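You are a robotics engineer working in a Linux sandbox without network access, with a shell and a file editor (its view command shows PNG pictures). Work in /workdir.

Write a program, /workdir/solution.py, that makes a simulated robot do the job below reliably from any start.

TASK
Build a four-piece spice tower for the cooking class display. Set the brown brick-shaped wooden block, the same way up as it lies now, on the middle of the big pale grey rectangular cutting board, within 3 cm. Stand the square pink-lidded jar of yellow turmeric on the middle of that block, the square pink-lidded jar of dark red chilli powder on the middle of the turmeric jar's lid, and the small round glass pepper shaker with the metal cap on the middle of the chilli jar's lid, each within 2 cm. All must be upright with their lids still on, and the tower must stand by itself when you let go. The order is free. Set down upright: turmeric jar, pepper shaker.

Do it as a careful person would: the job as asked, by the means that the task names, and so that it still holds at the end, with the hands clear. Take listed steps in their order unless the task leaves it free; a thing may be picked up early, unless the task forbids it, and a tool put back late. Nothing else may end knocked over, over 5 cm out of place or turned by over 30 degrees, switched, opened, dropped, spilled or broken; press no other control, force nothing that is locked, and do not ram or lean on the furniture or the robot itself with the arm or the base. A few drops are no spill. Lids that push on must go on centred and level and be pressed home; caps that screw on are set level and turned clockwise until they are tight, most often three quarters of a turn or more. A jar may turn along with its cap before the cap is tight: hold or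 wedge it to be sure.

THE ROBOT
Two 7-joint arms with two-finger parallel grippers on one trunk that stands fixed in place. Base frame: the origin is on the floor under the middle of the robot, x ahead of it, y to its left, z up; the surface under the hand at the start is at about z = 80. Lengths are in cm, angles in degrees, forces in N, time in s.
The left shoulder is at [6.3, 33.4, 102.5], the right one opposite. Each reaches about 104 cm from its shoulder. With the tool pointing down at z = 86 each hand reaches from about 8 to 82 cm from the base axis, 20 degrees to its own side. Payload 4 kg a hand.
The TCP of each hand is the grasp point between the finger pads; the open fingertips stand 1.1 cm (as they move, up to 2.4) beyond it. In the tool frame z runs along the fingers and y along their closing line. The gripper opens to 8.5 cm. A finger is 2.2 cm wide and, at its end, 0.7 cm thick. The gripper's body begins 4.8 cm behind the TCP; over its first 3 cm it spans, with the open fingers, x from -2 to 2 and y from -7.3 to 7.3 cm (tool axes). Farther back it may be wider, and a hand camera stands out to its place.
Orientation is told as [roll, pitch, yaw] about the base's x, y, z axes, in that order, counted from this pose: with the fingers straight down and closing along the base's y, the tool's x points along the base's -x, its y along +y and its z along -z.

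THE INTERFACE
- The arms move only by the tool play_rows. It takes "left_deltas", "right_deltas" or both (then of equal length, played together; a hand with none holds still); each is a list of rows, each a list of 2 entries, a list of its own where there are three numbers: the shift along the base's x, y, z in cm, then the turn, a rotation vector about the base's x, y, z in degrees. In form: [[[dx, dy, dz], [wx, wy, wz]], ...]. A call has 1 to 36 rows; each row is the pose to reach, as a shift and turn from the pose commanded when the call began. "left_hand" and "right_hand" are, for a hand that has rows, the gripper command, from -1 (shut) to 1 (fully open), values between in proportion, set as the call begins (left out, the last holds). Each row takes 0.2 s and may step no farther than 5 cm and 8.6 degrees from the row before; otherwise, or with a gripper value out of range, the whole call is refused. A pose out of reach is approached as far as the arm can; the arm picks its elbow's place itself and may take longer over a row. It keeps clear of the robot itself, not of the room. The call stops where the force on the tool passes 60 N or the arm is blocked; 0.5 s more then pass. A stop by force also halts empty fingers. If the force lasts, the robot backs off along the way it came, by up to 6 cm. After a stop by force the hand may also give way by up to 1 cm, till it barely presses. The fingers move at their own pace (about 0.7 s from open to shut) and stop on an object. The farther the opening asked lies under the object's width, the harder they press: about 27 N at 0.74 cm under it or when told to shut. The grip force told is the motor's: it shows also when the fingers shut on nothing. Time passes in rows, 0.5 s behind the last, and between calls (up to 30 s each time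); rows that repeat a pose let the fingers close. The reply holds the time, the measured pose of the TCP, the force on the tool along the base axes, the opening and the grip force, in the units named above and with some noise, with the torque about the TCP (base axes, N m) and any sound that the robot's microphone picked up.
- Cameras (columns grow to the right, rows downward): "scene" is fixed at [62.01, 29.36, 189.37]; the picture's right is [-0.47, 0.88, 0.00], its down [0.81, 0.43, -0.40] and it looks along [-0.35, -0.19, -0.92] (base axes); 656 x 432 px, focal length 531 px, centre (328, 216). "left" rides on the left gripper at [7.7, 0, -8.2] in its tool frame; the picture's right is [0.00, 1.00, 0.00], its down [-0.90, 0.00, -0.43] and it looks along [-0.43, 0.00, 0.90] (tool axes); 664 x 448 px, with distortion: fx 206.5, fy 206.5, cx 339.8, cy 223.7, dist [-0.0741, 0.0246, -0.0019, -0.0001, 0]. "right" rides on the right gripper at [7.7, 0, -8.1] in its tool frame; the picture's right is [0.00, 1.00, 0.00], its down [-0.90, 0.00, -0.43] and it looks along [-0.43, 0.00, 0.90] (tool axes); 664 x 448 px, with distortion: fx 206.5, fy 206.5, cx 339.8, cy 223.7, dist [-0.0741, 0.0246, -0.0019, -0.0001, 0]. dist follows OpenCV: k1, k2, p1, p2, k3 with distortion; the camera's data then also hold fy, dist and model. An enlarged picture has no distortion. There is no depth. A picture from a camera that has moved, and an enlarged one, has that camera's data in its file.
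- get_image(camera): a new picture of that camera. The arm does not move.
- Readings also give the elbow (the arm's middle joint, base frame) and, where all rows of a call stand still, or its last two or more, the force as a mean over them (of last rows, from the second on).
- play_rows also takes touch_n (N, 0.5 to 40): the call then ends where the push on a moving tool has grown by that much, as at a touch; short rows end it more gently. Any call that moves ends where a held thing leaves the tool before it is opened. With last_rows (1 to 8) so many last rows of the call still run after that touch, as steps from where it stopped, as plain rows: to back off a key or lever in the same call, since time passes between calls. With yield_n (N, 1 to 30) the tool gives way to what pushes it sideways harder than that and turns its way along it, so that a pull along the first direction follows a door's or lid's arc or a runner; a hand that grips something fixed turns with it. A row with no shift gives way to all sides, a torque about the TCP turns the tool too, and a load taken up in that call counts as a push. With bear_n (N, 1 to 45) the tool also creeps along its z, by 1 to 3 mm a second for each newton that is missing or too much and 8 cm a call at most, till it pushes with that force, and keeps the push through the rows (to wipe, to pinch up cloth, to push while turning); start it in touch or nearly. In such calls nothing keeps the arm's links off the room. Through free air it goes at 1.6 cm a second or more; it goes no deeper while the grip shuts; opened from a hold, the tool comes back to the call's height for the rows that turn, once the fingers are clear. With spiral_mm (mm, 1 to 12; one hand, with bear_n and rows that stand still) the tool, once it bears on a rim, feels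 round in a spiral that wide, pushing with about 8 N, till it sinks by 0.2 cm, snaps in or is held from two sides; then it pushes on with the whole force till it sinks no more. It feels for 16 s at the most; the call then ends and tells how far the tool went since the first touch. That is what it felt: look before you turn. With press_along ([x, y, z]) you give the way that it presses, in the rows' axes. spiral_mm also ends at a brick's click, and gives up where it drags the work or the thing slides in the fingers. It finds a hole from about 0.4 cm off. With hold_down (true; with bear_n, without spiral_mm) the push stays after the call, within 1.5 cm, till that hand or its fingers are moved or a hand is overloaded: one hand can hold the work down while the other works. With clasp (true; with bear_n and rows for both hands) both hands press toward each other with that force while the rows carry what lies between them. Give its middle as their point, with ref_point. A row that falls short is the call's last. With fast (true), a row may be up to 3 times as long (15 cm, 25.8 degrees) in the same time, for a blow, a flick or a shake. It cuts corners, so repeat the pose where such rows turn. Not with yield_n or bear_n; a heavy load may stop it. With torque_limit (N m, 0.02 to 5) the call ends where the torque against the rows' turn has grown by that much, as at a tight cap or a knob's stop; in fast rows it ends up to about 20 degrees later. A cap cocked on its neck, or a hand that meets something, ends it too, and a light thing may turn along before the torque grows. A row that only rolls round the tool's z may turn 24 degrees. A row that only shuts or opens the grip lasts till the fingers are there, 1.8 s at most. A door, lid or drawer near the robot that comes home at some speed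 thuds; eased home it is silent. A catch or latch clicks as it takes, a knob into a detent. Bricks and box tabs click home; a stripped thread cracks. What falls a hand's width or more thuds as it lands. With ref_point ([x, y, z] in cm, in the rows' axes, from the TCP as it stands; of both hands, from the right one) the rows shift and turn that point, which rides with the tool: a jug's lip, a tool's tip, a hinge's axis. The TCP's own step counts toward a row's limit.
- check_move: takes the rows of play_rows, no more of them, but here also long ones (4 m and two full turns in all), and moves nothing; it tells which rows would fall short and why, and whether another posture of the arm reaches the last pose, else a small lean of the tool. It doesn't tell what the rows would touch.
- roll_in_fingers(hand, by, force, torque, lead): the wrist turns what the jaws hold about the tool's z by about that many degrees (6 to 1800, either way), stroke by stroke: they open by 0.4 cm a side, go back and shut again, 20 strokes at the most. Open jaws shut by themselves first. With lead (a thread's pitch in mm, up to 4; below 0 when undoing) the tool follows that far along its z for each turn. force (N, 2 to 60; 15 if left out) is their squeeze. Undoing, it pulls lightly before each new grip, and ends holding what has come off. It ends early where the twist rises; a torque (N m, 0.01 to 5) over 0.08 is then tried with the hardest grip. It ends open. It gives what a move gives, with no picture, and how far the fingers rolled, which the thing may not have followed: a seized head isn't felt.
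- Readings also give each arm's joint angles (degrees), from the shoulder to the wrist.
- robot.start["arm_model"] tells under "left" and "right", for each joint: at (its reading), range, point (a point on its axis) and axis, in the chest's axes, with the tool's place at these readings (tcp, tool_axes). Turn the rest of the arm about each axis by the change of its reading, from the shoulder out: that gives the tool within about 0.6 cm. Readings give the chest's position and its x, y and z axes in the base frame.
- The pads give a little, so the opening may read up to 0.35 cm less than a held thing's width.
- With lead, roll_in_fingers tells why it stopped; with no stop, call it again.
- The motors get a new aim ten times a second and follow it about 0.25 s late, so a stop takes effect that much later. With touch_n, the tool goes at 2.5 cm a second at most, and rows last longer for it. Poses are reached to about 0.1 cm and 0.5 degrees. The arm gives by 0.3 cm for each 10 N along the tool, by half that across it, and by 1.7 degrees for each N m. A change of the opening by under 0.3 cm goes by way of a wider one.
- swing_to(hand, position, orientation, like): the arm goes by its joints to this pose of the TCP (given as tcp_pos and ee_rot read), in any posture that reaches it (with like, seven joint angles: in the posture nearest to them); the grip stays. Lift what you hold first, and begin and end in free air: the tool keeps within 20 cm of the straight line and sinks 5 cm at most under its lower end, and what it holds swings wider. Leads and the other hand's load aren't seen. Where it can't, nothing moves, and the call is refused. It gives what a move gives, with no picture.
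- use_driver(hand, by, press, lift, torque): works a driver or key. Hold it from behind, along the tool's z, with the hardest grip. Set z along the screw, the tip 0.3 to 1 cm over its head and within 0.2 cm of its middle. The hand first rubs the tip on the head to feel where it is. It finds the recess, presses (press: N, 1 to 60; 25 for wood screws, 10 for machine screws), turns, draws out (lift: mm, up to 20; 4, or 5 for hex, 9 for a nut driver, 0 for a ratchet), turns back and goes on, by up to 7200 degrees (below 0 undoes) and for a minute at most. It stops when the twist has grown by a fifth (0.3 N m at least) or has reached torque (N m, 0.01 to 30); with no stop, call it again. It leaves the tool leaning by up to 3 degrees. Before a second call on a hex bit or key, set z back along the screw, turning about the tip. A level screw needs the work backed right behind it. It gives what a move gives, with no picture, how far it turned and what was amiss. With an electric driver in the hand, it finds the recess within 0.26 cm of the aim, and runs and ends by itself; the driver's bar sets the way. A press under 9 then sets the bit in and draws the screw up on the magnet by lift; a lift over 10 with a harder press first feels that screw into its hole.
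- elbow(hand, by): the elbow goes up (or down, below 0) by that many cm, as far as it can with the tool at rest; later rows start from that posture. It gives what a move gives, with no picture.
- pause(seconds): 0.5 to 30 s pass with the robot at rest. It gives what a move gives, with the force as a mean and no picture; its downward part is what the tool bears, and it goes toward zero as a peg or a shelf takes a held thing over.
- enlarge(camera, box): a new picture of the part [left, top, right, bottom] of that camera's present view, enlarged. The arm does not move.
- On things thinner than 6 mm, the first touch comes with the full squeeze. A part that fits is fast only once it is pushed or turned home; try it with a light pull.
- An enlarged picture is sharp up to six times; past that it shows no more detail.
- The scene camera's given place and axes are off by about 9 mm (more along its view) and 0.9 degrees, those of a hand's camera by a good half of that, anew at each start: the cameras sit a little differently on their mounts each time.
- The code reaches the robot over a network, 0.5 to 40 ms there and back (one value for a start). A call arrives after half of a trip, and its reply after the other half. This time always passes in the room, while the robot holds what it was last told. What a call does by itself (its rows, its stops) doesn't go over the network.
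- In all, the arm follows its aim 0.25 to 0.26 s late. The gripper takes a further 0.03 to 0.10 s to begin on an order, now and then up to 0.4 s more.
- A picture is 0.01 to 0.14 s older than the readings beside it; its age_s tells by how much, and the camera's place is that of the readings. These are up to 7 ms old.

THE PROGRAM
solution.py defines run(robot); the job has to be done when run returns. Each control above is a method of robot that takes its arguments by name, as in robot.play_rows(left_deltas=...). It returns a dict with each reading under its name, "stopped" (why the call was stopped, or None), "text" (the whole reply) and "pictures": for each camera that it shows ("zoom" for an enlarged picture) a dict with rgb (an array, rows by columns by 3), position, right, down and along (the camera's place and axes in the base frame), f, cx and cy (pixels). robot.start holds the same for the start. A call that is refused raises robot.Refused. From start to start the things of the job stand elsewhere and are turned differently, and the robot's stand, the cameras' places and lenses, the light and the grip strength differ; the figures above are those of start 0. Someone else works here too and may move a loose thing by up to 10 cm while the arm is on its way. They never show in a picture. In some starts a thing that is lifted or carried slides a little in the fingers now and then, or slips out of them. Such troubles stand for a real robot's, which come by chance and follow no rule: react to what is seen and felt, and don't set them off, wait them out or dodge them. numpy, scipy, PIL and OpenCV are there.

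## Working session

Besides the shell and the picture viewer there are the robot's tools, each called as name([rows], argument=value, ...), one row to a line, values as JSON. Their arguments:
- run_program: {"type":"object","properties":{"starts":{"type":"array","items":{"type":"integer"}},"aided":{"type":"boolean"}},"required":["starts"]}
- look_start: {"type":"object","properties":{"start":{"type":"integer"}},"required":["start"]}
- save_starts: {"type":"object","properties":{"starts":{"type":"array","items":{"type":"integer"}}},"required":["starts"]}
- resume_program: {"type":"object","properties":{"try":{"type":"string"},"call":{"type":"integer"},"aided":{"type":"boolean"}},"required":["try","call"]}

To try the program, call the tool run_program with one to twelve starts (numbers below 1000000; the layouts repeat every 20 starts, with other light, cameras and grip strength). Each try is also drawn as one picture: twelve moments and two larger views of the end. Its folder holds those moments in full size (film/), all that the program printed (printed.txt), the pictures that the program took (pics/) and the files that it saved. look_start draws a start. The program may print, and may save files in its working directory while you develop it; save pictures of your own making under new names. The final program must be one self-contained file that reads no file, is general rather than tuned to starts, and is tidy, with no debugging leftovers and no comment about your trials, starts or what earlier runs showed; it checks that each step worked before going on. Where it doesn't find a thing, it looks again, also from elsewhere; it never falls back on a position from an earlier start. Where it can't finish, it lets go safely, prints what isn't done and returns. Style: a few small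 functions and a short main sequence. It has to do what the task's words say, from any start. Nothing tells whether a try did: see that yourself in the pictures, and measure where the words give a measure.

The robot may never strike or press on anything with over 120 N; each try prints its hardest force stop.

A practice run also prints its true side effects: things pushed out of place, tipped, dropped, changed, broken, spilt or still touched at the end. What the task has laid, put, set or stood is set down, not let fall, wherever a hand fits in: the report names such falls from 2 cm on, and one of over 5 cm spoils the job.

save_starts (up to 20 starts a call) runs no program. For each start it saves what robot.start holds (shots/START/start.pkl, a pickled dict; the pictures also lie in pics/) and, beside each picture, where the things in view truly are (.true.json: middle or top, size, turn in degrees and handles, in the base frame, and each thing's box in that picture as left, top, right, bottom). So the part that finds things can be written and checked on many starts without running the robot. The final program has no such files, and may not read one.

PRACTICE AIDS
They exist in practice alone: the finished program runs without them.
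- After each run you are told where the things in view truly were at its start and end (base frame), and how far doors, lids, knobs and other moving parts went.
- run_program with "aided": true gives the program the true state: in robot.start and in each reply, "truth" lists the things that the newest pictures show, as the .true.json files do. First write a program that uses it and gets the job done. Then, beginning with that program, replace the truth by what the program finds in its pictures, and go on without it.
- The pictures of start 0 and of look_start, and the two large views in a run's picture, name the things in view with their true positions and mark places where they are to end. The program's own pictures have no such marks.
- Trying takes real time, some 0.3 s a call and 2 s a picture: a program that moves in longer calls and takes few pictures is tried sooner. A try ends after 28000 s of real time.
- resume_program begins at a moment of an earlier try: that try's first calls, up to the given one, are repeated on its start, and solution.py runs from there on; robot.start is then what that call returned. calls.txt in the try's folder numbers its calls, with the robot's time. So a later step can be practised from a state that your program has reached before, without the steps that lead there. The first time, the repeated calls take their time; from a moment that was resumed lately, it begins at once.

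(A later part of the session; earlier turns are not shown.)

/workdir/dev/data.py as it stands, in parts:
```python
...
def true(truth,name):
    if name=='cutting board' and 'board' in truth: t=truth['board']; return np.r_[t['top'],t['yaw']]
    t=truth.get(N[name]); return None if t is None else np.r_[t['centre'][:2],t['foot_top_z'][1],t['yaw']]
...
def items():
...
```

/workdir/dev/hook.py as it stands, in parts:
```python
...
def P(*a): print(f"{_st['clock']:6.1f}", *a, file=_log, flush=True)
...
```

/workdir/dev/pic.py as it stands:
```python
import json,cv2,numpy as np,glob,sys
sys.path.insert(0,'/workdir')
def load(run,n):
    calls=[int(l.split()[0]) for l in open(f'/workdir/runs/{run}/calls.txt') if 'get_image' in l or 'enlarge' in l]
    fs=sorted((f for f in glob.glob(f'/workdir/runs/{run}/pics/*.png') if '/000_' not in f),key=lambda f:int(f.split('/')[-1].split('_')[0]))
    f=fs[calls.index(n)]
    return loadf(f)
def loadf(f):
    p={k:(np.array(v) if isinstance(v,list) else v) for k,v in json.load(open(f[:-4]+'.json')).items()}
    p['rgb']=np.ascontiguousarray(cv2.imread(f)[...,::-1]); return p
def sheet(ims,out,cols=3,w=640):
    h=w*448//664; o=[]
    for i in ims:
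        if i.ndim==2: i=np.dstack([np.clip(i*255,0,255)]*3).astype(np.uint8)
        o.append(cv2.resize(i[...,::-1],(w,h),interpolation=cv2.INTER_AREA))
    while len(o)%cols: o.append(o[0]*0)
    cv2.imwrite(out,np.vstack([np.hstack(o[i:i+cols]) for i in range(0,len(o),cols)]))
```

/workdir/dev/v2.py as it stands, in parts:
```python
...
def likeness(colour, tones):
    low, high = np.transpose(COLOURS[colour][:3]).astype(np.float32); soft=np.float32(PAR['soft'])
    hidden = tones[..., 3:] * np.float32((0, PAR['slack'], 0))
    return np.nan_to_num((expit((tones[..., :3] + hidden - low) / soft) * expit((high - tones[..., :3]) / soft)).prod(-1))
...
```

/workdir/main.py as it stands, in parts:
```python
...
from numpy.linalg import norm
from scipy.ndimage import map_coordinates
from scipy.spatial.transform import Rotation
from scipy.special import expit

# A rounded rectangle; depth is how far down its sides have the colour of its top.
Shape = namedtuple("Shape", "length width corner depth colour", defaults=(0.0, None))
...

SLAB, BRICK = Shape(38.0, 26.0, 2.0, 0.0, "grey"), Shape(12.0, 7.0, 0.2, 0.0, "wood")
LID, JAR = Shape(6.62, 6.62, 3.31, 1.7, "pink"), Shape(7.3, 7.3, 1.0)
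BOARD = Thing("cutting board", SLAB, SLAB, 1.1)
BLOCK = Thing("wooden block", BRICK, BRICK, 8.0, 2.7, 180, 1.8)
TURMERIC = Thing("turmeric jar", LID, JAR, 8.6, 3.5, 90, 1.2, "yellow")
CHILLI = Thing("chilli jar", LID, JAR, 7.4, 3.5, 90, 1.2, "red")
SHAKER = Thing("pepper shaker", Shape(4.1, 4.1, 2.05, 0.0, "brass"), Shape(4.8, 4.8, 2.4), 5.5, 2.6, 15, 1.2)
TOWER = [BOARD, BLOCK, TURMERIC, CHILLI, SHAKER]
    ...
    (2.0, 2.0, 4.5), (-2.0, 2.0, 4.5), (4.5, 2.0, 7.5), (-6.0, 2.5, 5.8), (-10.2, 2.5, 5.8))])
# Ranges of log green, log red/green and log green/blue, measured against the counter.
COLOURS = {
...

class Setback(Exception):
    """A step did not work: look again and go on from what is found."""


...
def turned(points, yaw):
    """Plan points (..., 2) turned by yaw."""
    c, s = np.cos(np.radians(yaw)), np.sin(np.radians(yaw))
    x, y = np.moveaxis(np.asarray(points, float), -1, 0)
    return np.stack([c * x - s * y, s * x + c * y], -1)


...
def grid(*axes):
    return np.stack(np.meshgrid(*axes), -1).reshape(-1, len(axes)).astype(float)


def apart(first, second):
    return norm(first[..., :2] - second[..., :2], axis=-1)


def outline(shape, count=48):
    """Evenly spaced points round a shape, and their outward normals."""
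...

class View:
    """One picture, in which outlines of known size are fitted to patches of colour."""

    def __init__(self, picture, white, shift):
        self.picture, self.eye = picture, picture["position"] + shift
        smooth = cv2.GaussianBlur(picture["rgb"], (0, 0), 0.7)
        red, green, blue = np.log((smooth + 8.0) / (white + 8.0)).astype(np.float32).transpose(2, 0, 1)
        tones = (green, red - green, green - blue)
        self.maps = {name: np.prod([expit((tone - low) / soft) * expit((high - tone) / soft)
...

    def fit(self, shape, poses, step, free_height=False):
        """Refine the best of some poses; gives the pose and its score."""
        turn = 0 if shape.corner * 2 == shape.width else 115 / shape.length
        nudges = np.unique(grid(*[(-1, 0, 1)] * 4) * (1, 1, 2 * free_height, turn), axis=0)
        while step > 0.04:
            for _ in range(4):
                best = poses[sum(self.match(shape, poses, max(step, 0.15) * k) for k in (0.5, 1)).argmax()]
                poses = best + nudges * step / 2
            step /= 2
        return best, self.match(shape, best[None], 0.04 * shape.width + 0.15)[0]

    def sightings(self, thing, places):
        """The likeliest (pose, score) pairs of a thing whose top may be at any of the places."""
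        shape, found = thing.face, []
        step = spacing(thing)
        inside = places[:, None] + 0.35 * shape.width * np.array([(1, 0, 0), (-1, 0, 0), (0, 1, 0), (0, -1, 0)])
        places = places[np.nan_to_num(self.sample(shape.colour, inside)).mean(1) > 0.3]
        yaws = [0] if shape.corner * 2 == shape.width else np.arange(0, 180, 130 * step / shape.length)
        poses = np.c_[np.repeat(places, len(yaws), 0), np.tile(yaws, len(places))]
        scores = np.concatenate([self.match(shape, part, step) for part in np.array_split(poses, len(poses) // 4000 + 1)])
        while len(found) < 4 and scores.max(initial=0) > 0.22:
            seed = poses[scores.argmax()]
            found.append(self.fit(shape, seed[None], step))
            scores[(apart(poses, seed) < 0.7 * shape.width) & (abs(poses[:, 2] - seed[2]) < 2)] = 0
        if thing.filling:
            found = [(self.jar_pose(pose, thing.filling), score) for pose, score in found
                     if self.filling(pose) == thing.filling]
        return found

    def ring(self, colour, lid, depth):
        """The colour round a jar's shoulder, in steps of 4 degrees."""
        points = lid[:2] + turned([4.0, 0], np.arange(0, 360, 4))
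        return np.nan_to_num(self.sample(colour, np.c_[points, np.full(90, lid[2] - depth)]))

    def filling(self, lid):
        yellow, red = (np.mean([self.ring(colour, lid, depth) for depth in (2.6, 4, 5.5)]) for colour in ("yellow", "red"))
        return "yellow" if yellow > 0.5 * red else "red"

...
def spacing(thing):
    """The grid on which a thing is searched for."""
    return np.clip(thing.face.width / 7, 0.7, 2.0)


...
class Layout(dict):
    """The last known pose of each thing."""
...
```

```bash
cd /workdir && python - <<'E'
s=open('main.py').read()
a=s.index('# Ranges of log green'); b=s.index('class Setback')
s=s[:a].rstrip('\n')+'\n\n\n'+s[b:]
s=s.replace('''# A rounded rectangle;''','''# Lowest and highest brightness, redness and yellowness against the counter, and how much each counts at an edge.
Colour = namedtuple("Colour", "low high weights", defaults=(None,))
# A rounded rectangle;''')
s=s.replace('''SLAB, BRICK = Shape(38.0, 26.0, 2.0, 0.0, "grey"), Shape(12.0, 7.0, 0.2, 0.0, "wood")
LID, JAR = Shape(6.62, 6.62, 3.31, 1.7, "pink"), Shape(7.3, 7.3, 1.0)''','''GREY = Colour((-0.35, -0.2, -0.25), (0.7, 0.03, 0.02), (8, 40, 40))
WOOD = Colour((-1.2, 0.12, 0.2), (0.5, 0.33, 0.85), (4, 12, 12))
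PINK = Colour((-1.5, 0.12, -0.25), (0.6, 0.55, 0.0), (3, 16, 16))
BRASS = Colour((-1.1, -0.1, 0.07), (0.5, 0.06, 0.7), (2, 20, 20))
YELLOW = Colour((-1.2, 0.1, 0.65), (0.5, 0.4, 3.0))
RED = Colour((-2.0, 0.12, -0.25), (-0.5, 1.2, 0.15))
SLAB, BRICK = Shape(38.0, 26.0, 2.0, 0.0, GREY), Shape(12.0, 7.0, 0.2, 0.0, WOOD)
LID, JAR = Shape(6.62, 6.62, 3.31, 1.7, PINK), Shape(7.3, 7.3, 1.0)''')
s=s.replace('1.2, "yellow")','1.2, YELLOW)').replace('1.2, "red")','1.2, RED)').replace('0.0, "brass")','0.0, BRASS)')
s=s.replace('from scipy.ndimage import map_coordinates\n','')
a=s.index('class View:'); b=s.index('    def fit(self')
s=s[:a]+'''def likeness(tones, colour):
    """From 0 to 1, how well tones agree with a colour. Overexposure may have hidden some redness."""
    tones, hidden, soft = tones[..., :3], tones[..., 3:] * (0, 0.18, 0), (0.08, 0.015, 0.02)
    return np.nan_to_num((expit((tones + hidden - colour.low) / soft) * expit((colour.high - tones) / soft)).prod(-1))


class View:
    """One picture, in which outlines of known size are fitted to patches of colour."""

    def __init__(self, picture, white, shift):
        self.picture, self.eye = picture, picture["position"] + shift
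        smooth = cv2.GaussianBlur(picture["rgb"], (0, 0), 0.7)
        red, green, blue = np.log((smooth + 25.0) / (white + 25.0)).transpose(2, 0, 1)
        self.tones = np.float32(np.dstack([green, red - 0.92 * green, 1.1 * green - blue, smooth[..., 0] > 250]))

    def sample(self, points):
        """Brightness, redness, yellowness and overexposure at rows of points in the base frame (NaN out of view)."""
        p = self.picture
        x, y, z = np.moveaxis((points - self.eye) @ np.array([p["right"], p["down"], p["along"]]).T, -1, 0)
        x, y = x / np.maximum(z, 0.1), y / np.maximum(z, 0.1)
        k1, k2, p1, p2, k3 = p.get("dist", np.zeros(5))
        r2 = x * x + y * y
        gain = 1 + r2 * (k1 + r2 * (k2 + r2 * k3)) + 2 * (p1 * y + p2 * x)
        columns, rows = (x * gain + p2 * r2) * p["f"] + p["cx"], (y * gain + p1 * r2) * p.get("fy", p["f"]) + p["cy"]
        return cv2.remap(self.tones, np.float32(columns), np.float32(rows), cv2.INTER_LINEAR, borderValue=[np.nan] * 4)

    def match(self, shape, poses, band):
        """For each pose, the share of the outline that has the shape's colour inside and another one outside."""
        points, normals = (turned(part, poses[:, 3:]) for part in outline(shape))
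        points = points + poses[:, None, :2]
        z = poses[:, 2:3] - shape.depth * (((self.eye[:2] - points) * normals).sum(-1) > 0)
        inner, outer = (self.sample(np.dstack([points + side * normals, z])) for side in (-band, band))
        like = likeness(inner, shape.colour)
        own = np.nansum(like[..., None] * inner, 1) / (like.sum(1)[:, None] + 1e-6)
        inner, outer = (norm((tones - own[:, None])[..., :3] * shape.colour.weights, axis=-1) for tones in (inner, outer))
        return (like * np.nan_to_num(np.tanh(outer - inner))).mean(1)

'''+s[b:]
s=s.replace('''        places = places[np.nan_to_num(self.sample(shape.colour, inside)).mean(1) > 0.3]
''','''        places = places[likeness(self.sample(inside), shape.colour).mean(1) > 0.3]
        if not len(places):
            return []
''')
s=s.replace('scores.max(initial=0) > 0.22','scores.max() > 0.22').replace('(apart(poses, seed) < 0.7 * shape.width)','(apart(poses, seed) < min(0.7 * shape.width, 3.5))')
s=s.replace("return np.nan_to_num(self.sample(colour, np.c_[points, np.full(90, lid[2] - depth)]))","return likeness(self.sample(np.c_[points, np.full(90, lid[2] - depth)][None])[0], colour)")
s=s.replace('for colour in ("yellow", "red"))','for colour in (YELLOW, RED))').replace('return "yellow" if yellow > 0.5 * red else "red"','return YELLOW if yellow > 0.5 * red else RED')
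open('main.py','w').write(s)
E
cat > dev/evs.py <<'E'
import sys; sys.path.insert(0,'/workdir/dev')
from data import *
import time
from multiprocessing import Pool
import main as M
if len(sys.argv)>2: exec(sys.argv[2],M.__dict__)
cv2.setNumThreads(1)
want=[t for t in M.TOWER if t.name.split()[0] in sys.argv[1] or sys.argv[1]=='all']
def groups():
    G=[]; last=None
    for it in items():
        if 'survey' in it['who']:
            if last is None or last['run']!=it['run'] or 'survey' not in last['who'] or last['side']=='scene': G.append([])
            G[-1].append(it)
        last=it
    return G
def one(g):
    truth={}
    for it in g: truth.update(it['truth'])
    out=[]
    V=[M.View(loadf(it['file']),it['white'],it['shift']) for it in g]
    L=M.Layout()
    for th in want:
        t=true(truth,th.name)
        if th is not M.BOARD and true(truth,'cutting board') is not None: L[M.BOARD]=true(truth,'cutting board')
        places=L.places(th,M.grid(*(np.arange(*e,M.spacing(th)) for e in ((15,80),(-60,65)))))
        t0=time.time()
        out.append((g[0]['run'],g[0]['n'],th.name,t,[(it['side'],it['n'],v.sightings(th,places)) for it,v in zip(g,V)],time.time()-t0))
    return out
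if __name__=='__main__':
    with Pool(2) as P: R=[r for rs in P.map(one,groups(),chunksize=1) for r in rs]
    pickle.dump(R,open('/tmp/surv.pkl','wb'))
    for th in want:
        rr=[r for r in R if r[2]==th.name and r[3] is not None]
        for sides in (('left','right'),('scene',)):
            G=[];B=[];E=[]
            for run,n,_,t,S,_ in rr:
                for side,k,seen in S:
                    if side not in sides: continue
                    lim=2.0 if side!='scene' else 4
                    g=max([(s,M.norm((p-t)[:3])) for p,s in seen if M.norm((p-t)[:3])<lim],default=(0,np.nan)); G.append(g[0]); E.append(g[1])
                    B.append(max([(s,run,k,p.round(0).tolist(),(p-t)[:3].round(0).tolist()) for p,s in seen if M.norm((p-t)[:3])>=lim+2],default=(0,)))
            B.sort(key=lambda b:-b[0])
            print(th.name[:6],sides[0],len(G),'good',np.percentile(G,[10,25,50,75]),'err',np.nanpercentile(E,[50,90]),'false',np.percentile([b[0] for b in B],[50,90]),[(round(float(b[0]),2),)+b[1:] for b in B[:2]])
        print('   cpu',np.mean([r[5] for r in rr]).round(2))
E
time python dev/evs.py all
```

```text
cuttin left 128 good [0.39 0.5  0.64 0.78] err [0.6 1.2] false [0.37 0.46] [(0.56, '015_372', 10, [42.0, 40.0, 81.0, 62.0], [2.0, 4.0, 0.0]), (0.54, '015_372', 12, [38.0, 30.0, 81.0, 62.0], [-2.0, -5.0, 0.0])]
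cuttin scene 28 good [0.   0.44 0.54 0.65] err [2.2  2.97] false [0.38 0.44] [(0.51, '015_367', 13, [32.0, 46.0, 81.0, 90.0], [-6.0, -0.0, 0.0]), (0.47, '015_398', 13, [42.0, 30.0, 81.0, 165.0], [-8.0, -2.0, 0.0])]
   cpu 7.72
wooden left 128 good [0.   0.   0.84 0.96] err [0.7  1.18] false [0.44 0.62] [(0.78, '015_367', 12, [28.0, -12.0, 88.0, 176.0], [3.0, -5.0, 0.0]), (0.72, '015_320', 189, [39.0, 36.0, 89.0, 105.0], [0.0, -6.0, 0.0])]
wooden scene 28 good [0.   0.48 0.87 0.97] err [2.24 3.48] false [0.   0.39] [(0.61, '015_320', 13, [36.0, -13.0, 88.0, 89.0], [1.0, -6.0, 0.0]), (0.53, '015_315', 13, [35.0, -7.0, 88.0, 90.0], [6.0, 2.0, 0.0])]
   cpu 1.69
turmer left 128 good [0.   0.   0.87 0.95] err [0.52 0.95] false [0. 0.] [(0.49, '015_367', 128, [31.0, 53.0, 90.0, -63.0], [-7.0, 7.0, -8.0]), (0.4, '015_364', 174, [31.0, 58.0, 90.0, -6.0], [-3.0, 6.0, -8.0])]
turmer scene 28 good [0.   0.24 0.82 0.93] err [1.83 2.59] false [0.   0.23] [(0.28, '015_377', 161, [44.0, 28.0, 90.0, -30.0], [-2.0, 2.0, -8.0]), (0.27, '015_379', 222, [40.0, 43.0, 90.0, -26.0], [-2.0, -3.0, -8.0])]
   cpu 0.78
chilli left 128 good [0.   0.48 0.9  0.95] err [0.54 1.04] false [0.21 0.33] [(0.47, '015_320', 187, [26.0, 53.0, 88.0, -21.0], [-14.0, 11.0, -17.0]), (0.45, '015_367', 124, [34.0, 56.0, 88.0, -44.0], [-11.0, 55.0, 1.0])]
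chilli scene 28 good [0.79 0.93 0.93 0.97] err [1.78 2.73] false [0.   0.58] [(0.79, '015_320', 190, [38.0, 42.0, 88.0, -5.0], [-1.0, 1.0, -17.0]), (0.61, '015_364', 210, [31.0, 55.0, 88.0, -52.0], [-3.0, 3.0, -17.0])]
   cpu 0.84
pepper left 128 good [0.   0.62 0.81 0.87] err [0.54 0.91] false [0.3  0.45] [(0.54, '015_379', 71, [36.0, 21.0, 86.0, 0.0], [-19.0, 47.0, 0.0]), (0.53, '015_364', 180, [36.0, -24.0, 86.0, 0.0], [-8.0, -28.0, 0.0])]
pepper scene 28 good [0.43 0.68 0.8  0.83] err [1.87 2.62] false [0.   0.26] [(0.35, '015_353', 13, [61.0, 58.0, 86.0, 0.0], [6.0, 84.0, 0.0]), (0.27, '015_320', 190, [63.0, 63.0, 86.0, 0.0], [13.0, 89.0, 0.0])]
   cpu 0.88
real	2m53.459s
user	5m23.084s
sys	0m10.970s
```

```bash
cd /workdir && cat > dev/evv.py <<'E'
import sys; sys.path.insert(0,'/workdir/dev')
from data import *
from numpy.linalg import norm
R=pickle.load(open('/tmp/surv.pkl','rb'))
for name in N:
    rows=[]
    for run,n,nm,t,S,_ in R:
        if nm!=name or t is None: continue
        V=[seen for side,k,seen in S if side!='scene']
        c=[(sum(max([s**3 for p,s in seen if norm(p[:3]-pose[:3])<2],default=0) for seen in V)+0.1*score,norm((pose-t)[:3]),pose) for sn in V for pose,score in sn]
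        g=max([x for x in c if x[1]<2.2],default=(0,9),key=lambda x:x[0]); b=max([x for x in c if x[1]>=3],default=(0,9),key=lambda x:x[0])
        rows.append((g[0],b[0],g[1],run,n,t[2]))
    a=np.array([r[:3] for r in rows])
    print(name,len(rows),'good',np.sort(a[:,0])[:8],'false',np.sort(a[:,1])[-6:],'err',np.percentile(a[:,2],[50,90,100]))
    print('    ',[(r[3],r[4],float(r[5]),round(float(r[0]),2),round(float(r[1]),2)) for r in rows if r[0]<2*r[1] or r[0]<0.5])
E
python dev/evv.py; python dev/evf.py main find
```

```text
cutting board 28 good [0.3  0.42 0.69 0.71 0.99 1.03 1.06 1.09] false [0.37 0.37 0.41 0.42 0.43 0.51] err [0.59 0.96 1.73]
     [('015_320', 181, 81.1, 0.42, 0.19), ('015_364', 6, 81.1, 0.3, 0.51)]
wooden block 28 good [0.   0.   0.   0.16 0.19 0.22 0.42 1.05] false [0.61 0.62 0.64 0.68 0.7  0.83] err [0.7  4.22 9.  ]
     [('015_320', 181, 89.1, 0.42, 0.68), ('015_364', 172, 89.1, 0.0, 0.4), ('015_364', 201, 89.1, 0.0, 0.37), ('015_367', 6, 88.0, 1.05, 0.64), ('015_367', 122, 89.1, 0.0, 0.35), ('015_376', 156, 89.1, 0.22, 0.28), ('015_377', 152, 89.1, 0.16, 0.44), ('015_379', 213, 89.1, 0.19, 0.23)]
turmeric jar 28 good [0.   0.   0.   0.   0.27 0.3  0.72 1.75] false [0.03 0.04 0.09 0.09 0.11 0.17] err [0.53 9.   9.  ]
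     [('015_320', 181, 97.7, 0.0, 0.0), ('015_364', 172, 97.7, 0.27, 0.11), ('015_364', 201, 97.7, 0.3, 0.09), ('015_376', 156, 97.7, 0.0, 0.0), ('015_377', 152, 97.7, 0.0, 0.09), ('015_379', 213, 97.7, 0.0, 0.0)]
chilli jar 28 good [1.18 1.62 1.7  1.73 1.82 1.86 1.92 1.96] false [0.09 0.09 0.1  0.12 0.14 0.15] err [0.58 1.04 1.54]
     []
pepper shaker 28 good [0.9  1.39 1.61 1.61 1.64 1.73 1.92 1.92] false [0.19 0.2  0.2  0.2  0.2  0.21] err [0.37 0.77 0.99]
     []
find chilli j 154 score [0.53 0.81 0.96 0.98] false [0.   0.36 0.4 ] err [0.18 0.45 0.67] yaw [1.95 3.43] wrong 0 [('015_210', 91, 0.47), ('015_210', 73, 0.53), ('015_315', 74, 0.57)]
find cutting  71 score [0.   0.36 0.62 0.73] false [0.43 0.59 0.64] err [0.41 0.6  1.12] yaw [0.89 1.05] wrong 3 [('015_210', 33, -0.49), ('015_320', 230, -0.01), ('015_315', 145, -0.01)]
find pepper s 143 score [0.62 0.83 0.85 0.91] false [0.14 0.48 0.53] err [0.19 0.41 0.66] yaw [0. 0.] wrong 0 [('009_205', 190, 0.41), ('008_208', 145, 0.45), ('009_212', 265, 0.46)]
find turmeric 166 score [0.   0.6  0.91 0.98] false [0.   0.38 0.42] err [0.24 0.73 1.07] yaw [1.98 3.45] wrong 1 [('008_204', 54, 0.0), ('009_203', 511, 0.57), ('008_215', 70, 0.57)]
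find wooden b 218 score [0.45 0.49 0.73 0.98] false [0.37 0.6  0.62] err [0.25 0.79 1.43] yaw [0.86 1.09] wrong 0 [('015_394', 18, 0.1), ('015_394', 16, 0.1), ('015_364', 32, 0.11)]
gate chilli j 25 score [0.34 0.55 0.81 0.93] false [0.3  0.37 0.39] err [0.31 0.63 1.17] yaw [17.1  36.65] wrong 0 [('015_210', 123, 0.01), ('008_204', 217, 0.48), ('015_379', 254, 0.49)]
gate turmeric 26 score [0.47 0.68 0.93 0.97] false [0.36 0.43 0.43] err [0.25 0.59 0.99] yaw [6.03 7.43] wrong 0 [('015_210', 85, 0.47), ('008_208', 102, 0.52), ('015_315', 99, 0.52)]
gate wooden b 26 score [0.78 0.78 0.82 0.94] false [0.49 0.57 0.6 ] err [0.36 0.84 1.14] yaw [0.68 1.07] wrong 0 [('015_210', 46, 0.29), ('015_315', 62, 0.29), ('008_204', 97, 0.32)]
70 s
```

```bash
cd /workdir && cat > dev/show.py <<'E'
import sys; sys.path.insert(0,'/workdir/dev')
from data import *; from pic import sheet
import main as M
T={t.name.split()[0]:t for t in M.TOWER}
I={(it['run'],it['n']):it for it in items()}
def proj(v,pts):
    p=v.picture; R=np.array([p['right'],p['down'],p['along']]); K=np.array([[p['f'],0,p['cx']],[0,p.get('fy',p['f']),p['cy']],[0,0,1.]])
    return cv2.projectPoints((pts-v.eye)@R.T,np.zeros(3),np.zeros(3),K,np.array(p.get('dist',np.zeros(5)),float))[0][:,0]
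ims=[]
for a in sys.argv[2:]:
    run,n,name=a.split(':'); it=I[run,int(n)]; th=T[name]; p=loadf(it['file']); v=M.View(p,it['white'],it['shift']); t=true(it['truth'],th.name)
    st=np.arange(-12,12.1,M.spacing(th)); pl=t[:2]+M.grid(st,st); seen=v.sightings(th,np.c_[pl,np.full(len(pl),t[2])])
    seen.sort(key=lambda s:-s[1]); print(a,'eye',v.eye,[((q-t)[:2].round(1).tolist(),round(float(s),2)) for q,s in seen])
    im=p['rgb'].copy()
    for q,c in [(t,(0,200,0))]+[(s[0],(0,0,255)) for s in seen[:1]]:
        for u in proj(v,np.c_[M.turned(M.outline(th.face)[0],q[3])+q[:2],np.full(48,q[2])]): cv2.circle(im,(int(u[0]),int(u[1])),1,c,-1)
    ims.append(im)
    if sys.argv[1]=='m': ims.append(M.likeness(v.tones,th.face.colour))
sheet(ims,'/tmp/s.png',cols=4,w=440)
E
python dev/show.py m 015_364:6:cutting 015_364:10:cutting 015_320:230:cutting 015_315:145:cutting 015_394:16:wooden 015_364:32:wooden 008_204:54:turmeric 015_210:123:chilli
```

```text
015_364:6:cutting eye [ 49.2   24.01 125.03] [([0.6, -1.0], 0.65), ([0.6, -1.0], 0.65), ([1.2, -2.5], 0.65), ([2.5, -5.5], 0.5)]
015_364:10:cutting eye [ 58.92  24.21 125.03] [([1.7, -2.6], 0.57), ([1.7, -2.6], 0.57), ([1.7, -2.6], 0.57), ([0.3, -7.0], 0.29)]
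015_320:230:cutting eye [ 40.46  42.08 125.22] [([-7.3, 1.8], 0.33), ([0.2, 0.3], 0.33), ([-1.7, 7.7], 0.3), ([-0.9, 0.8], 0.24)]
015_315:145:cutting eye [ 56.98  35.27 126.1 ] [([-12.1, 9.6], 0.43), ([0.2, 0.3], 0.42), ([-7.8, 3.8], 0.4), ([-5.2, 3.2], 0.29)]
015_394:16:wooden eye [ 47.76  -7.09 108.78] [([-1.1, -0.5], 0.46), ([2.0, 2.0], 0.36), ([-1.1, -1.9], 0.29), ([-0.5, 1.2], 0.29)]
015_364:32:wooden eye [ 44.26   0.2  108.91] [([0.3, 0.1], 0.48), ([0.3, 0.1], 0.48), ([0.7, -0.6], 0.46), ([1.7, 2.8], 0.37)]
008_204:54:turmeric eye [ 34.99 -21.63 110.13] []
015_210:123:chilli eye [ 55.1   21.72 119.38] [([-0.9, 0.7], 0.33), ([1.9, -3.2], 0.15)]
```

View /tmp/s.png

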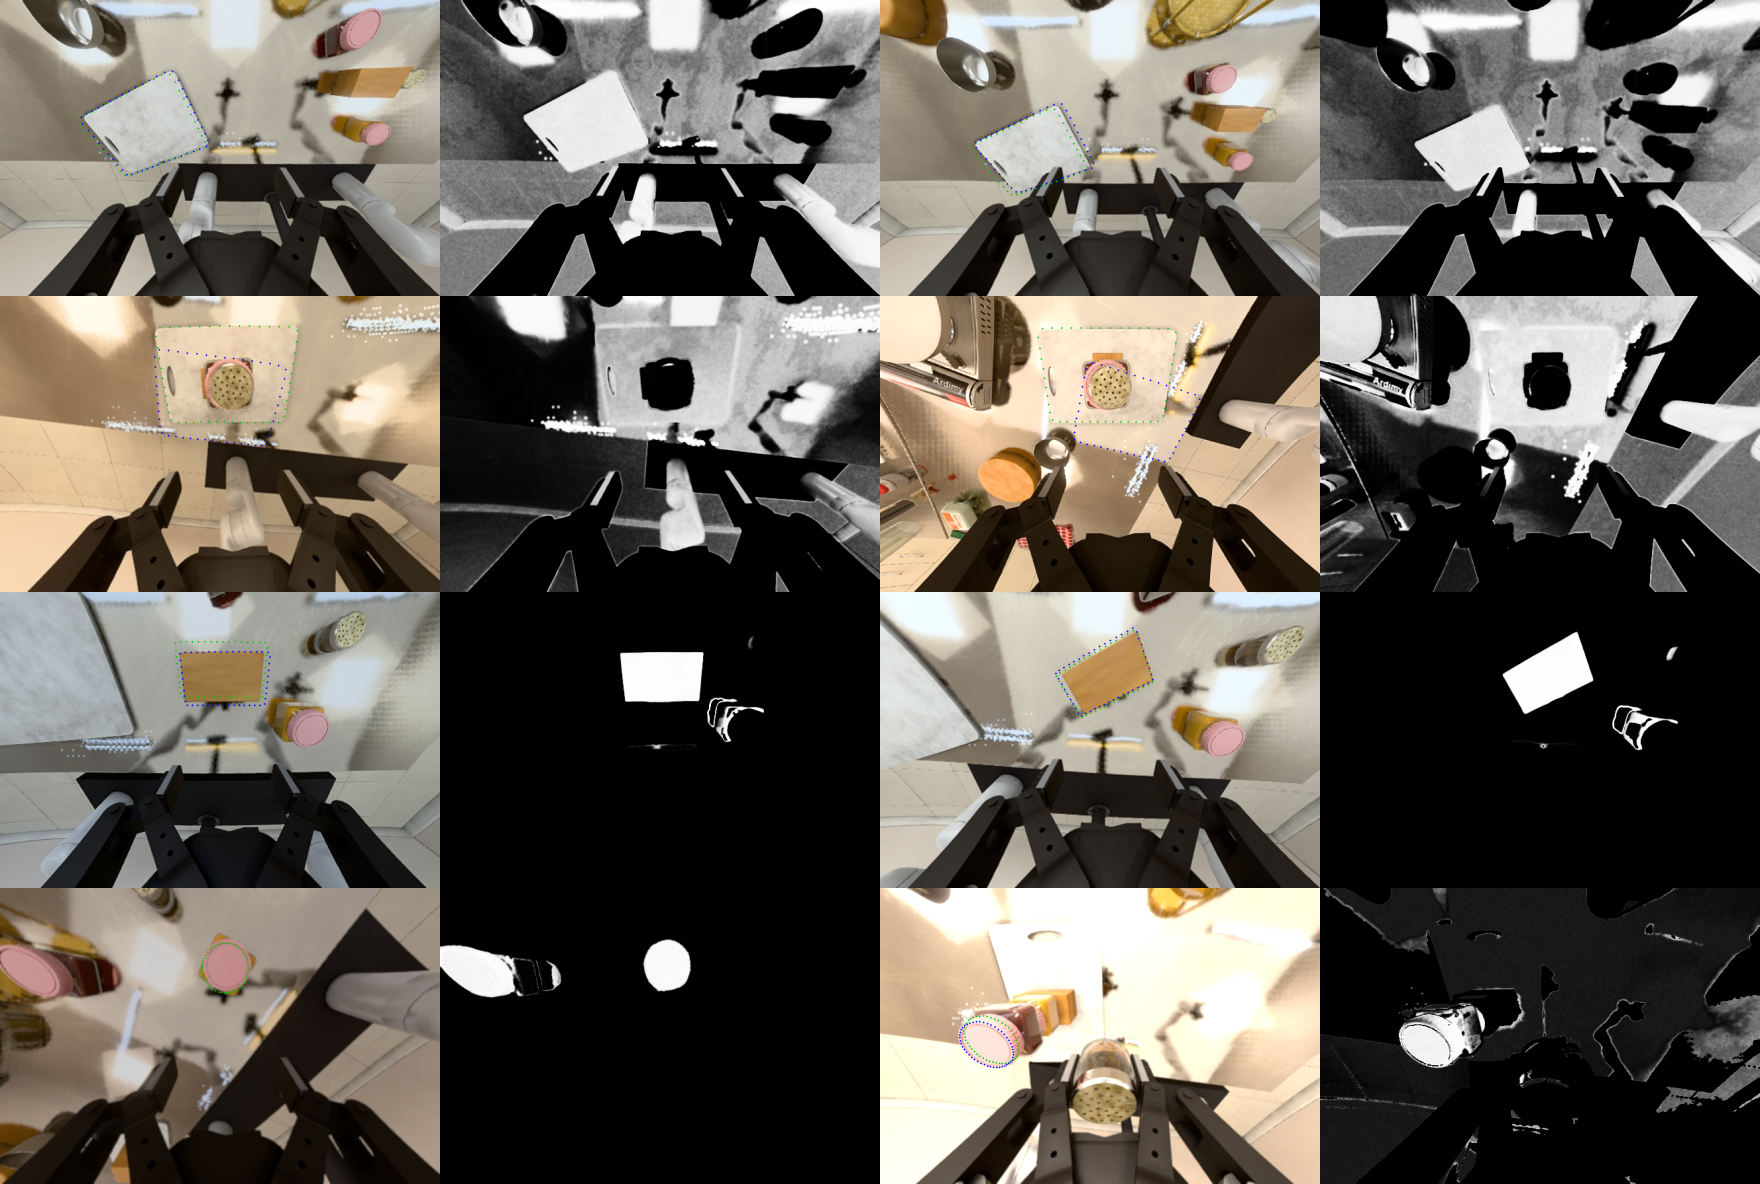

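```bash
cd /workdir && cat > /tmp/a.py <<'E'
import sys; sys.path.insert(0,'/workdir/dev')
from data import *; import main as M
I=items(); last={}; touched=set()
for it in I:
    if it['load']: touched.add((it['run'],it['load']))
    for name in N:
        t=true(it['truth'],name); k=(it['run'],name)
        if t is None: continue
        if k in last and k not in touched and np.linalg.norm((t-last[k])[:2])>0.3: print(k,it['n'],last[k],t,it['who'][:3])
        last[k]=t
rows=[]
for it in I:
    for kind,name in it['asked']:
        if kind=='find' and 'jar' in name:
            t=true(it['truth'],name)
            if t is None: continue
            v=M.View(loadf(it['file']),it['white'],it['shift'])
            lid=v.fit(M.LID,t[None],0.7)[0]
            y,r=(np.mean([v.ring(c,lid,d) for d in (2.6,4,5.5)]) for c in (M.YELLOW,M.RED))
            rows.append((name[:4],it['run'],it['n'],y,r))
for nm in ('turm','chil'):
    r=sorted([x for x in rows if x[0]==nm],key=lambda x:(x[3]+.002)/(x[4]+.002),reverse=nm=='chil')
    print(nm,[(x[1],x[2],round(float(x[3]),3),round(float(x[4]),3)) for x in r[:7]])
E
python /tmp/a.py
```

```text
('008_201', 'turmeric jar') 32 [ 35.  -22.   88.6  90. ] [44.  -2.  88.6 90. ] ['?']
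('008_201', 'wooden block') 47 [ 24.8 -21.2  88.   90. ] [ 38.8  28.1  89.1 156. ] ['?']
('008_201', 'chilli jar') 88 [ 60.   -6.5  87.4 110. ] [ 44.8  -2.   87.4 109. ] ['?']
('008_201', 'pepper shaker') 125 [ 50.  -26.   85.5  90. ] [44.8 -2.  85.5 90. ] ['?']
('008_203', 'wooden block') 45 [ 28.2 -13.1  88.   90. ] [30.1 -6.6 88.  90. ] ['?']
('008_203', 'cutting board') 76 [  38.9   21.8   81.1 -175. ] [  39.3   25.6   81.1 -179. ] ['?']
('008_203', 'wooden block') 76 [30.1 -6.6 88.  90. ] [44.9 -0.2 88.  92. ] ['?']
('008_203', 'wooden block') 90 [44.9 -0.2 88.  92. ] [39.8 25.9 89.1 91. ] ['?']
('008_203', 'turmeric jar') 112 [ 40.  -27.   88.6  90. ] [45.1  0.2 88.6 91. ] ['?']
('008_203', 'chilli jar') 149 [ 65.  -11.5  87.4 110. ] [ 45.1  -0.4  87.4 110. ] ['?']
('008_203', 'pepper shaker') 218 [ 55.  -31.   85.5  90. ] [44.6 -0.2 85.5 82. ] ['?']
('008_204', 'wooden block') 33 [ 49.2 -15.2  88.   90. ] [44.  -0.2 88.  90. ] ['?']
('008_204', 'wooden block') 49 [44.  -0.2 88.  90. ] [ 33.4  53.5  89.1 112. ] ['?']
('008_204', 'turmeric jar') 85 [ 35.  -22.   88.6  90. ] [44.6 -0.3 88.6 90. ] ['?']
('008_204', 'chilli jar') 137 [ 60.   -6.5  87.4 110. ] [ 45.1  -0.1  87.4 110. ] ['?']
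('008_204', 'pepper shaker') 205 [ 50.  -26.   85.5  90. ] [44.7  0.3 85.5 90. ] ['?']
('008_206', 'turmeric jar') 32 [ 40.  -17.   88.6  90. ] [45.   0.  88.6 90. ] ['?']
('008_206', 'wooden block') 47 [ 31.6 -19.2  88.   90. ] [35.5 36.5 89.1 99. ] ['?']
('008_206', 'chilli jar') 88 [ 65.   -1.5  87.4 110. ] [ 45.1   0.1  87.4 110. ] ['?']
('008_206', 'pepper shaker') 125 [ 55.  -21.   85.5  90. ] [45.   0.  85.5 90. ] ['?']
('008_208', 'wooden block') 31 [50.2 -6.8 88.  90. ] [ 49.7  23.5  89.1 152. ] ['?']
('008_208', 'turmeric jar') 53 [ 45.  -27.   88.6  90. ] [45.   0.1 88.6 90. ] ['?']
('008_208', 'chilli jar') 90 [ 70.  -11.5  87.4 110. ] [ 45.    0.   87.4 109. ] ['?']
('008_208', 'pepper shaker') 127 [ 60.  -31.   85.5  90. ] [45.   0.  85.5 89. ] ['?']
('008_209', 'turmeric jar') 32 [ 40.  -22.   88.6  90. ] [44.9  0.  88.6 90. ] ['?']
('008_209', 'wooden block') 47 [ 31.1 -21.2  88.   90. ] [34.2 39.4 89.1 93. ] ['?']
('008_209', 'wooden block') 64 [34.2 39.4 89.1 93. ] [  33.8   37.6   89.1 -177. ] ['?']
('008_209', 'chilli jar') 105 [ 65.   -6.5  87.4 110. ] [ 45.1   0.   87.4 110. ] ['?']
('008_209', 'pepper shaker') 142 [ 55.  -26.   85.5  90. ] [45.   0.  85.5 90. ] ['?']
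('008_215', 'wooden block') 30 [28.8 -9.3 88.  90. ] [ 55.   35.6  89.1 104. ] ['?']
('008_215', 'turmeric jar') 52 [ 40.  -22.   88.6  90. ] [45.   0.2 88.6 90. ] ['?']
('008_215', 'chilli jar') 89 [ 65.   -6.5  87.4 110. ] [ 45.    0.   87.4 112. ] ['?']
('008_215', 'pepper shaker') 192 [ 55.  -26.   85.5  90. ] [45.   0.1 85.5 95. ] ['?']
turm [('008_204', 54, 0.022, 0.055), ('009_211', 15, 0.017, 0.028), ('015_210', 35, 0.006, 0.009), ('008_201', 15, 0.045, 0.042), ('008_201', 17, 0.034, 0.026), ('009_211', 17, 0.029, 0.02), ('009_212', 145, 0.07, 0.045)]
chil [('015_210', 91, 0.0, 0.017), ('015_353', 74, 0.019, 0.212), ('015_210', 73, 0.0, 0.023), ('015_315', 137, 0.003, 0.161), ('008_208', 139, 0.007, 0.311), ('009_207', 308, 0.004, 0.233), ('015_372', 90, 0.0, 0.078)]
```

```bash
cd /workdir && cat > dev/evj.py <<'E'
import sys; sys.path.insert(0,'/workdir/dev')
from data import *
from numpy.linalg import norm
import main as M
R=pickle.load(open('/tmp/surv.pkl','rb')); I={(it['run'],it['n']):it for it in items()}
T={t.name:t for t in M.TOWER}
class Views(M.View):
    def __init__(s,views): s.views=views
    def match(s,*a): return np.mean([v.match(*a) for v in s.views],0)
rows={}; key=None
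for run,n,nm,t,S,_ in R:
    if t is None: continue
    S=[s for s in S if s[0]!='scene']
    if key!=(run,n): V=[M.View(loadf(I[run,k]['file']),I[run,k]['white'],I[run,k]['shift']) for _,k,_ in S]; key=(run,n)
    th=T[nm]; P=np.array([p for _,_,seen in S for p,s in seen])
    if not len(P): continue
    e=norm((P-t)[:,:3],axis=1)
    if e.min()>2.5 or t[2]>88.7 and th is M.BLOCK: continue
    for band in ((0.8,1.2,1.6,2) if th is M.BOARD else (0.7,1.0)):
      for pw in (1,2):
        v=sum(np.maximum(x.match(th.face,P,band),0)**pw for x in V)
        rows.setdefault((nm,band,pw),[]).append((v[e<2.5].max(),v[e>3].max(initial=0),e[v.argmax()]))
    if th is M.BOARD:
        p,s=Views(V).fit(th.face,P,2.0); rows.setdefault((nm,'fit',0),[]).append((s,1e-9,norm((p-t)[:3])))
for k,r in rows.items():
    a=np.array(r); print(k,len(a),'good min',a[:,0].min().round(2),'false max',a[:,1].max().round(2),'ratio',np.sort(a[:,1]/a[:,0])[-3:],'err',np.percentile(a[:,2],[50,90,100]))
E
python dev/evj.py
```

```text
('cutting board', 0.8, 1) 28 good min 1.36 false max 1.98 ratio [0.75 0.79 1.02] err [0.57 1.15 3.1 ]
('cutting board', 0.8, 2) 28 good min 0.67 false max 0.96 ratio [0.53 0.55 1.13] err [0.57 1.16 3.1 ]
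('cutting board', 1.2, 1) 28 good min 1.84 false max 2.21 ratio [0.72 0.73 1.  ] err [0.58 1.02 3.1 ]
('cutting board', 1.2, 2) 28 good min 0.87 false max 1.06 ratio [0.49 0.52 1.13] err [0.58 1.02 3.1 ]
('cutting board', 1.6, 1) 28 good min 1.85 false max 2.24 ratio [0.71 0.73 1.07] err [0.65 1.94 2.79]
('cutting board', 1.6, 2) 28 good min 0.86 false max 1.15 ratio [0.5  0.53 1.33] err [0.65 1.78 2.79]
('cutting board', 2, 1) 28 good min 2.12 false max 2.33 ratio [0.69 0.75 1.05] err [0.82 1.89 2.79]
('cutting board', 2, 2) 28 good min 1.1 false max 1.56 ratio [0.51 0.59 1.34] err [0.82 1.89 2.79]
('cutting board', 'fit', 0) 28 good min 0.35 false max 0.0 ratio [0. 0. 0.] err [0.51 0.98 2.8 ]
('wooden block', 0.7, 1) 16 good min 1.89 false max 2.11 ratio [0.59 0.61 0.81] err [0.68 0.99 1.84]
('wooden block', 0.7, 2) 16 good min 1.22 false max 1.13 ratio [0.37 0.39 0.76] err [0.64 1.15 1.84]
('wooden block', 1.0, 1) 16 good min 2.17 false max 2.39 ratio [0.61 0.61 0.8 ] err [0.63 1.18 1.84]
('wooden block', 1.0, 2) 16 good min 1.43 false max 1.48 ratio [0.4  0.41 0.76] err [0.68 1.18 1.84]
('turmeric jar', 0.7, 1) 24 good min 1.19 false max 0.7 ratio [0.24 0.47 0.5 ] err [0.5  0.8  0.87]
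('turmeric jar', 0.7, 2) 24 good min 0.54 false max 0.36 ratio [0.13 0.35 0.41] err [0.5  0.8  0.87]
('turmeric jar', 1.0, 1) 24 good min 1.35 false max 0.83 ratio [0.27 0.48 0.52] err [0.43 0.8  0.87]
('turmeric jar', 1.0, 2) 24 good min 0.64 false max 0.44 ratio [0.16 0.36 0.37] err [0.46 0.84 0.93]
('chilli jar', 0.7, 1) 28 good min 2.15 false max 0.85 ratio [0.27 0.29 0.29] err [0.48 0.85 1.05]
('chilli jar', 0.7, 2) 28 good min 1.44 false max 0.31 ratio [0.11 0.11 0.13] err [0.48 0.94 1.54]
('chilli jar', 1.0, 1) 28 good min 2.25 false max 1.04 ratio [0.32 0.36 0.37] err [0.47 0.86 1.05]
('chilli jar', 1.0, 2) 28 good min 1.53 false max 0.43 ratio [0.13 0.15 0.16] err [0.48 0.9  1.54]
('pepper shaker', 0.7, 1) 28 good min 1.88 false max 1.13 ratio [0.4  0.41 0.41] err [0.57 0.74 1.35]
('pepper shaker', 0.7, 2) 28 good min 1.73 false max 0.63 ratio [0.28 0.29 0.3 ] err [0.48 0.71 0.82]
('pepper shaker', 1.0, 1) 28 good min 1.93 false max 1.28 ratio [0.45 0.45 0.48] err [0.6  0.8  1.35]
('pepper shaker', 1.0, 2) 28 good min 1.75 false max 0.82 ratio [0.31 0.33 0.4 ] err [0.59 0.8  1.35]
```

```bash
cd /workdir && cat > /tmp/a.py <<'E'
import sys; sys.path.insert(0,'/workdir/dev')
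from data import *; import main as M
I={(it['run'],it['n']):it for it in items()}
ims=[]
for run,n in (('015_364',6),('015_364',8),('015_364',10),('015_364',12)):
    it=I[run,n]; p=loadf(it['file']); v=M.View(p,it['white'],it['shift']); t=true(I[run,6]['truth'],'cutting board')
    v.tones=p['rgb'].astype(np.float32)
    g=M.grid(np.arange(-26,26,0.12),np.arange(-20,20,0.12)); pts=np.c_[M.turned(g,t[3])+t[:2],np.full(len(g),81.1)].reshape(-1,len(np.arange(-26,26,0.12)),3)
    im=np.nan_to_num(v.sample(pts)).astype(np.uint8).copy()
    cv2.rectangle(im,(int(7/.12),int(7/.12)),(int(45/.12),int(33/.12)),(0,200,0)); ims.append(im[...,::-1])
cv2.imwrite('/tmp/s.png',np.hstack(ims))
E
python /tmp/a.py
```

```text
(no output)
```

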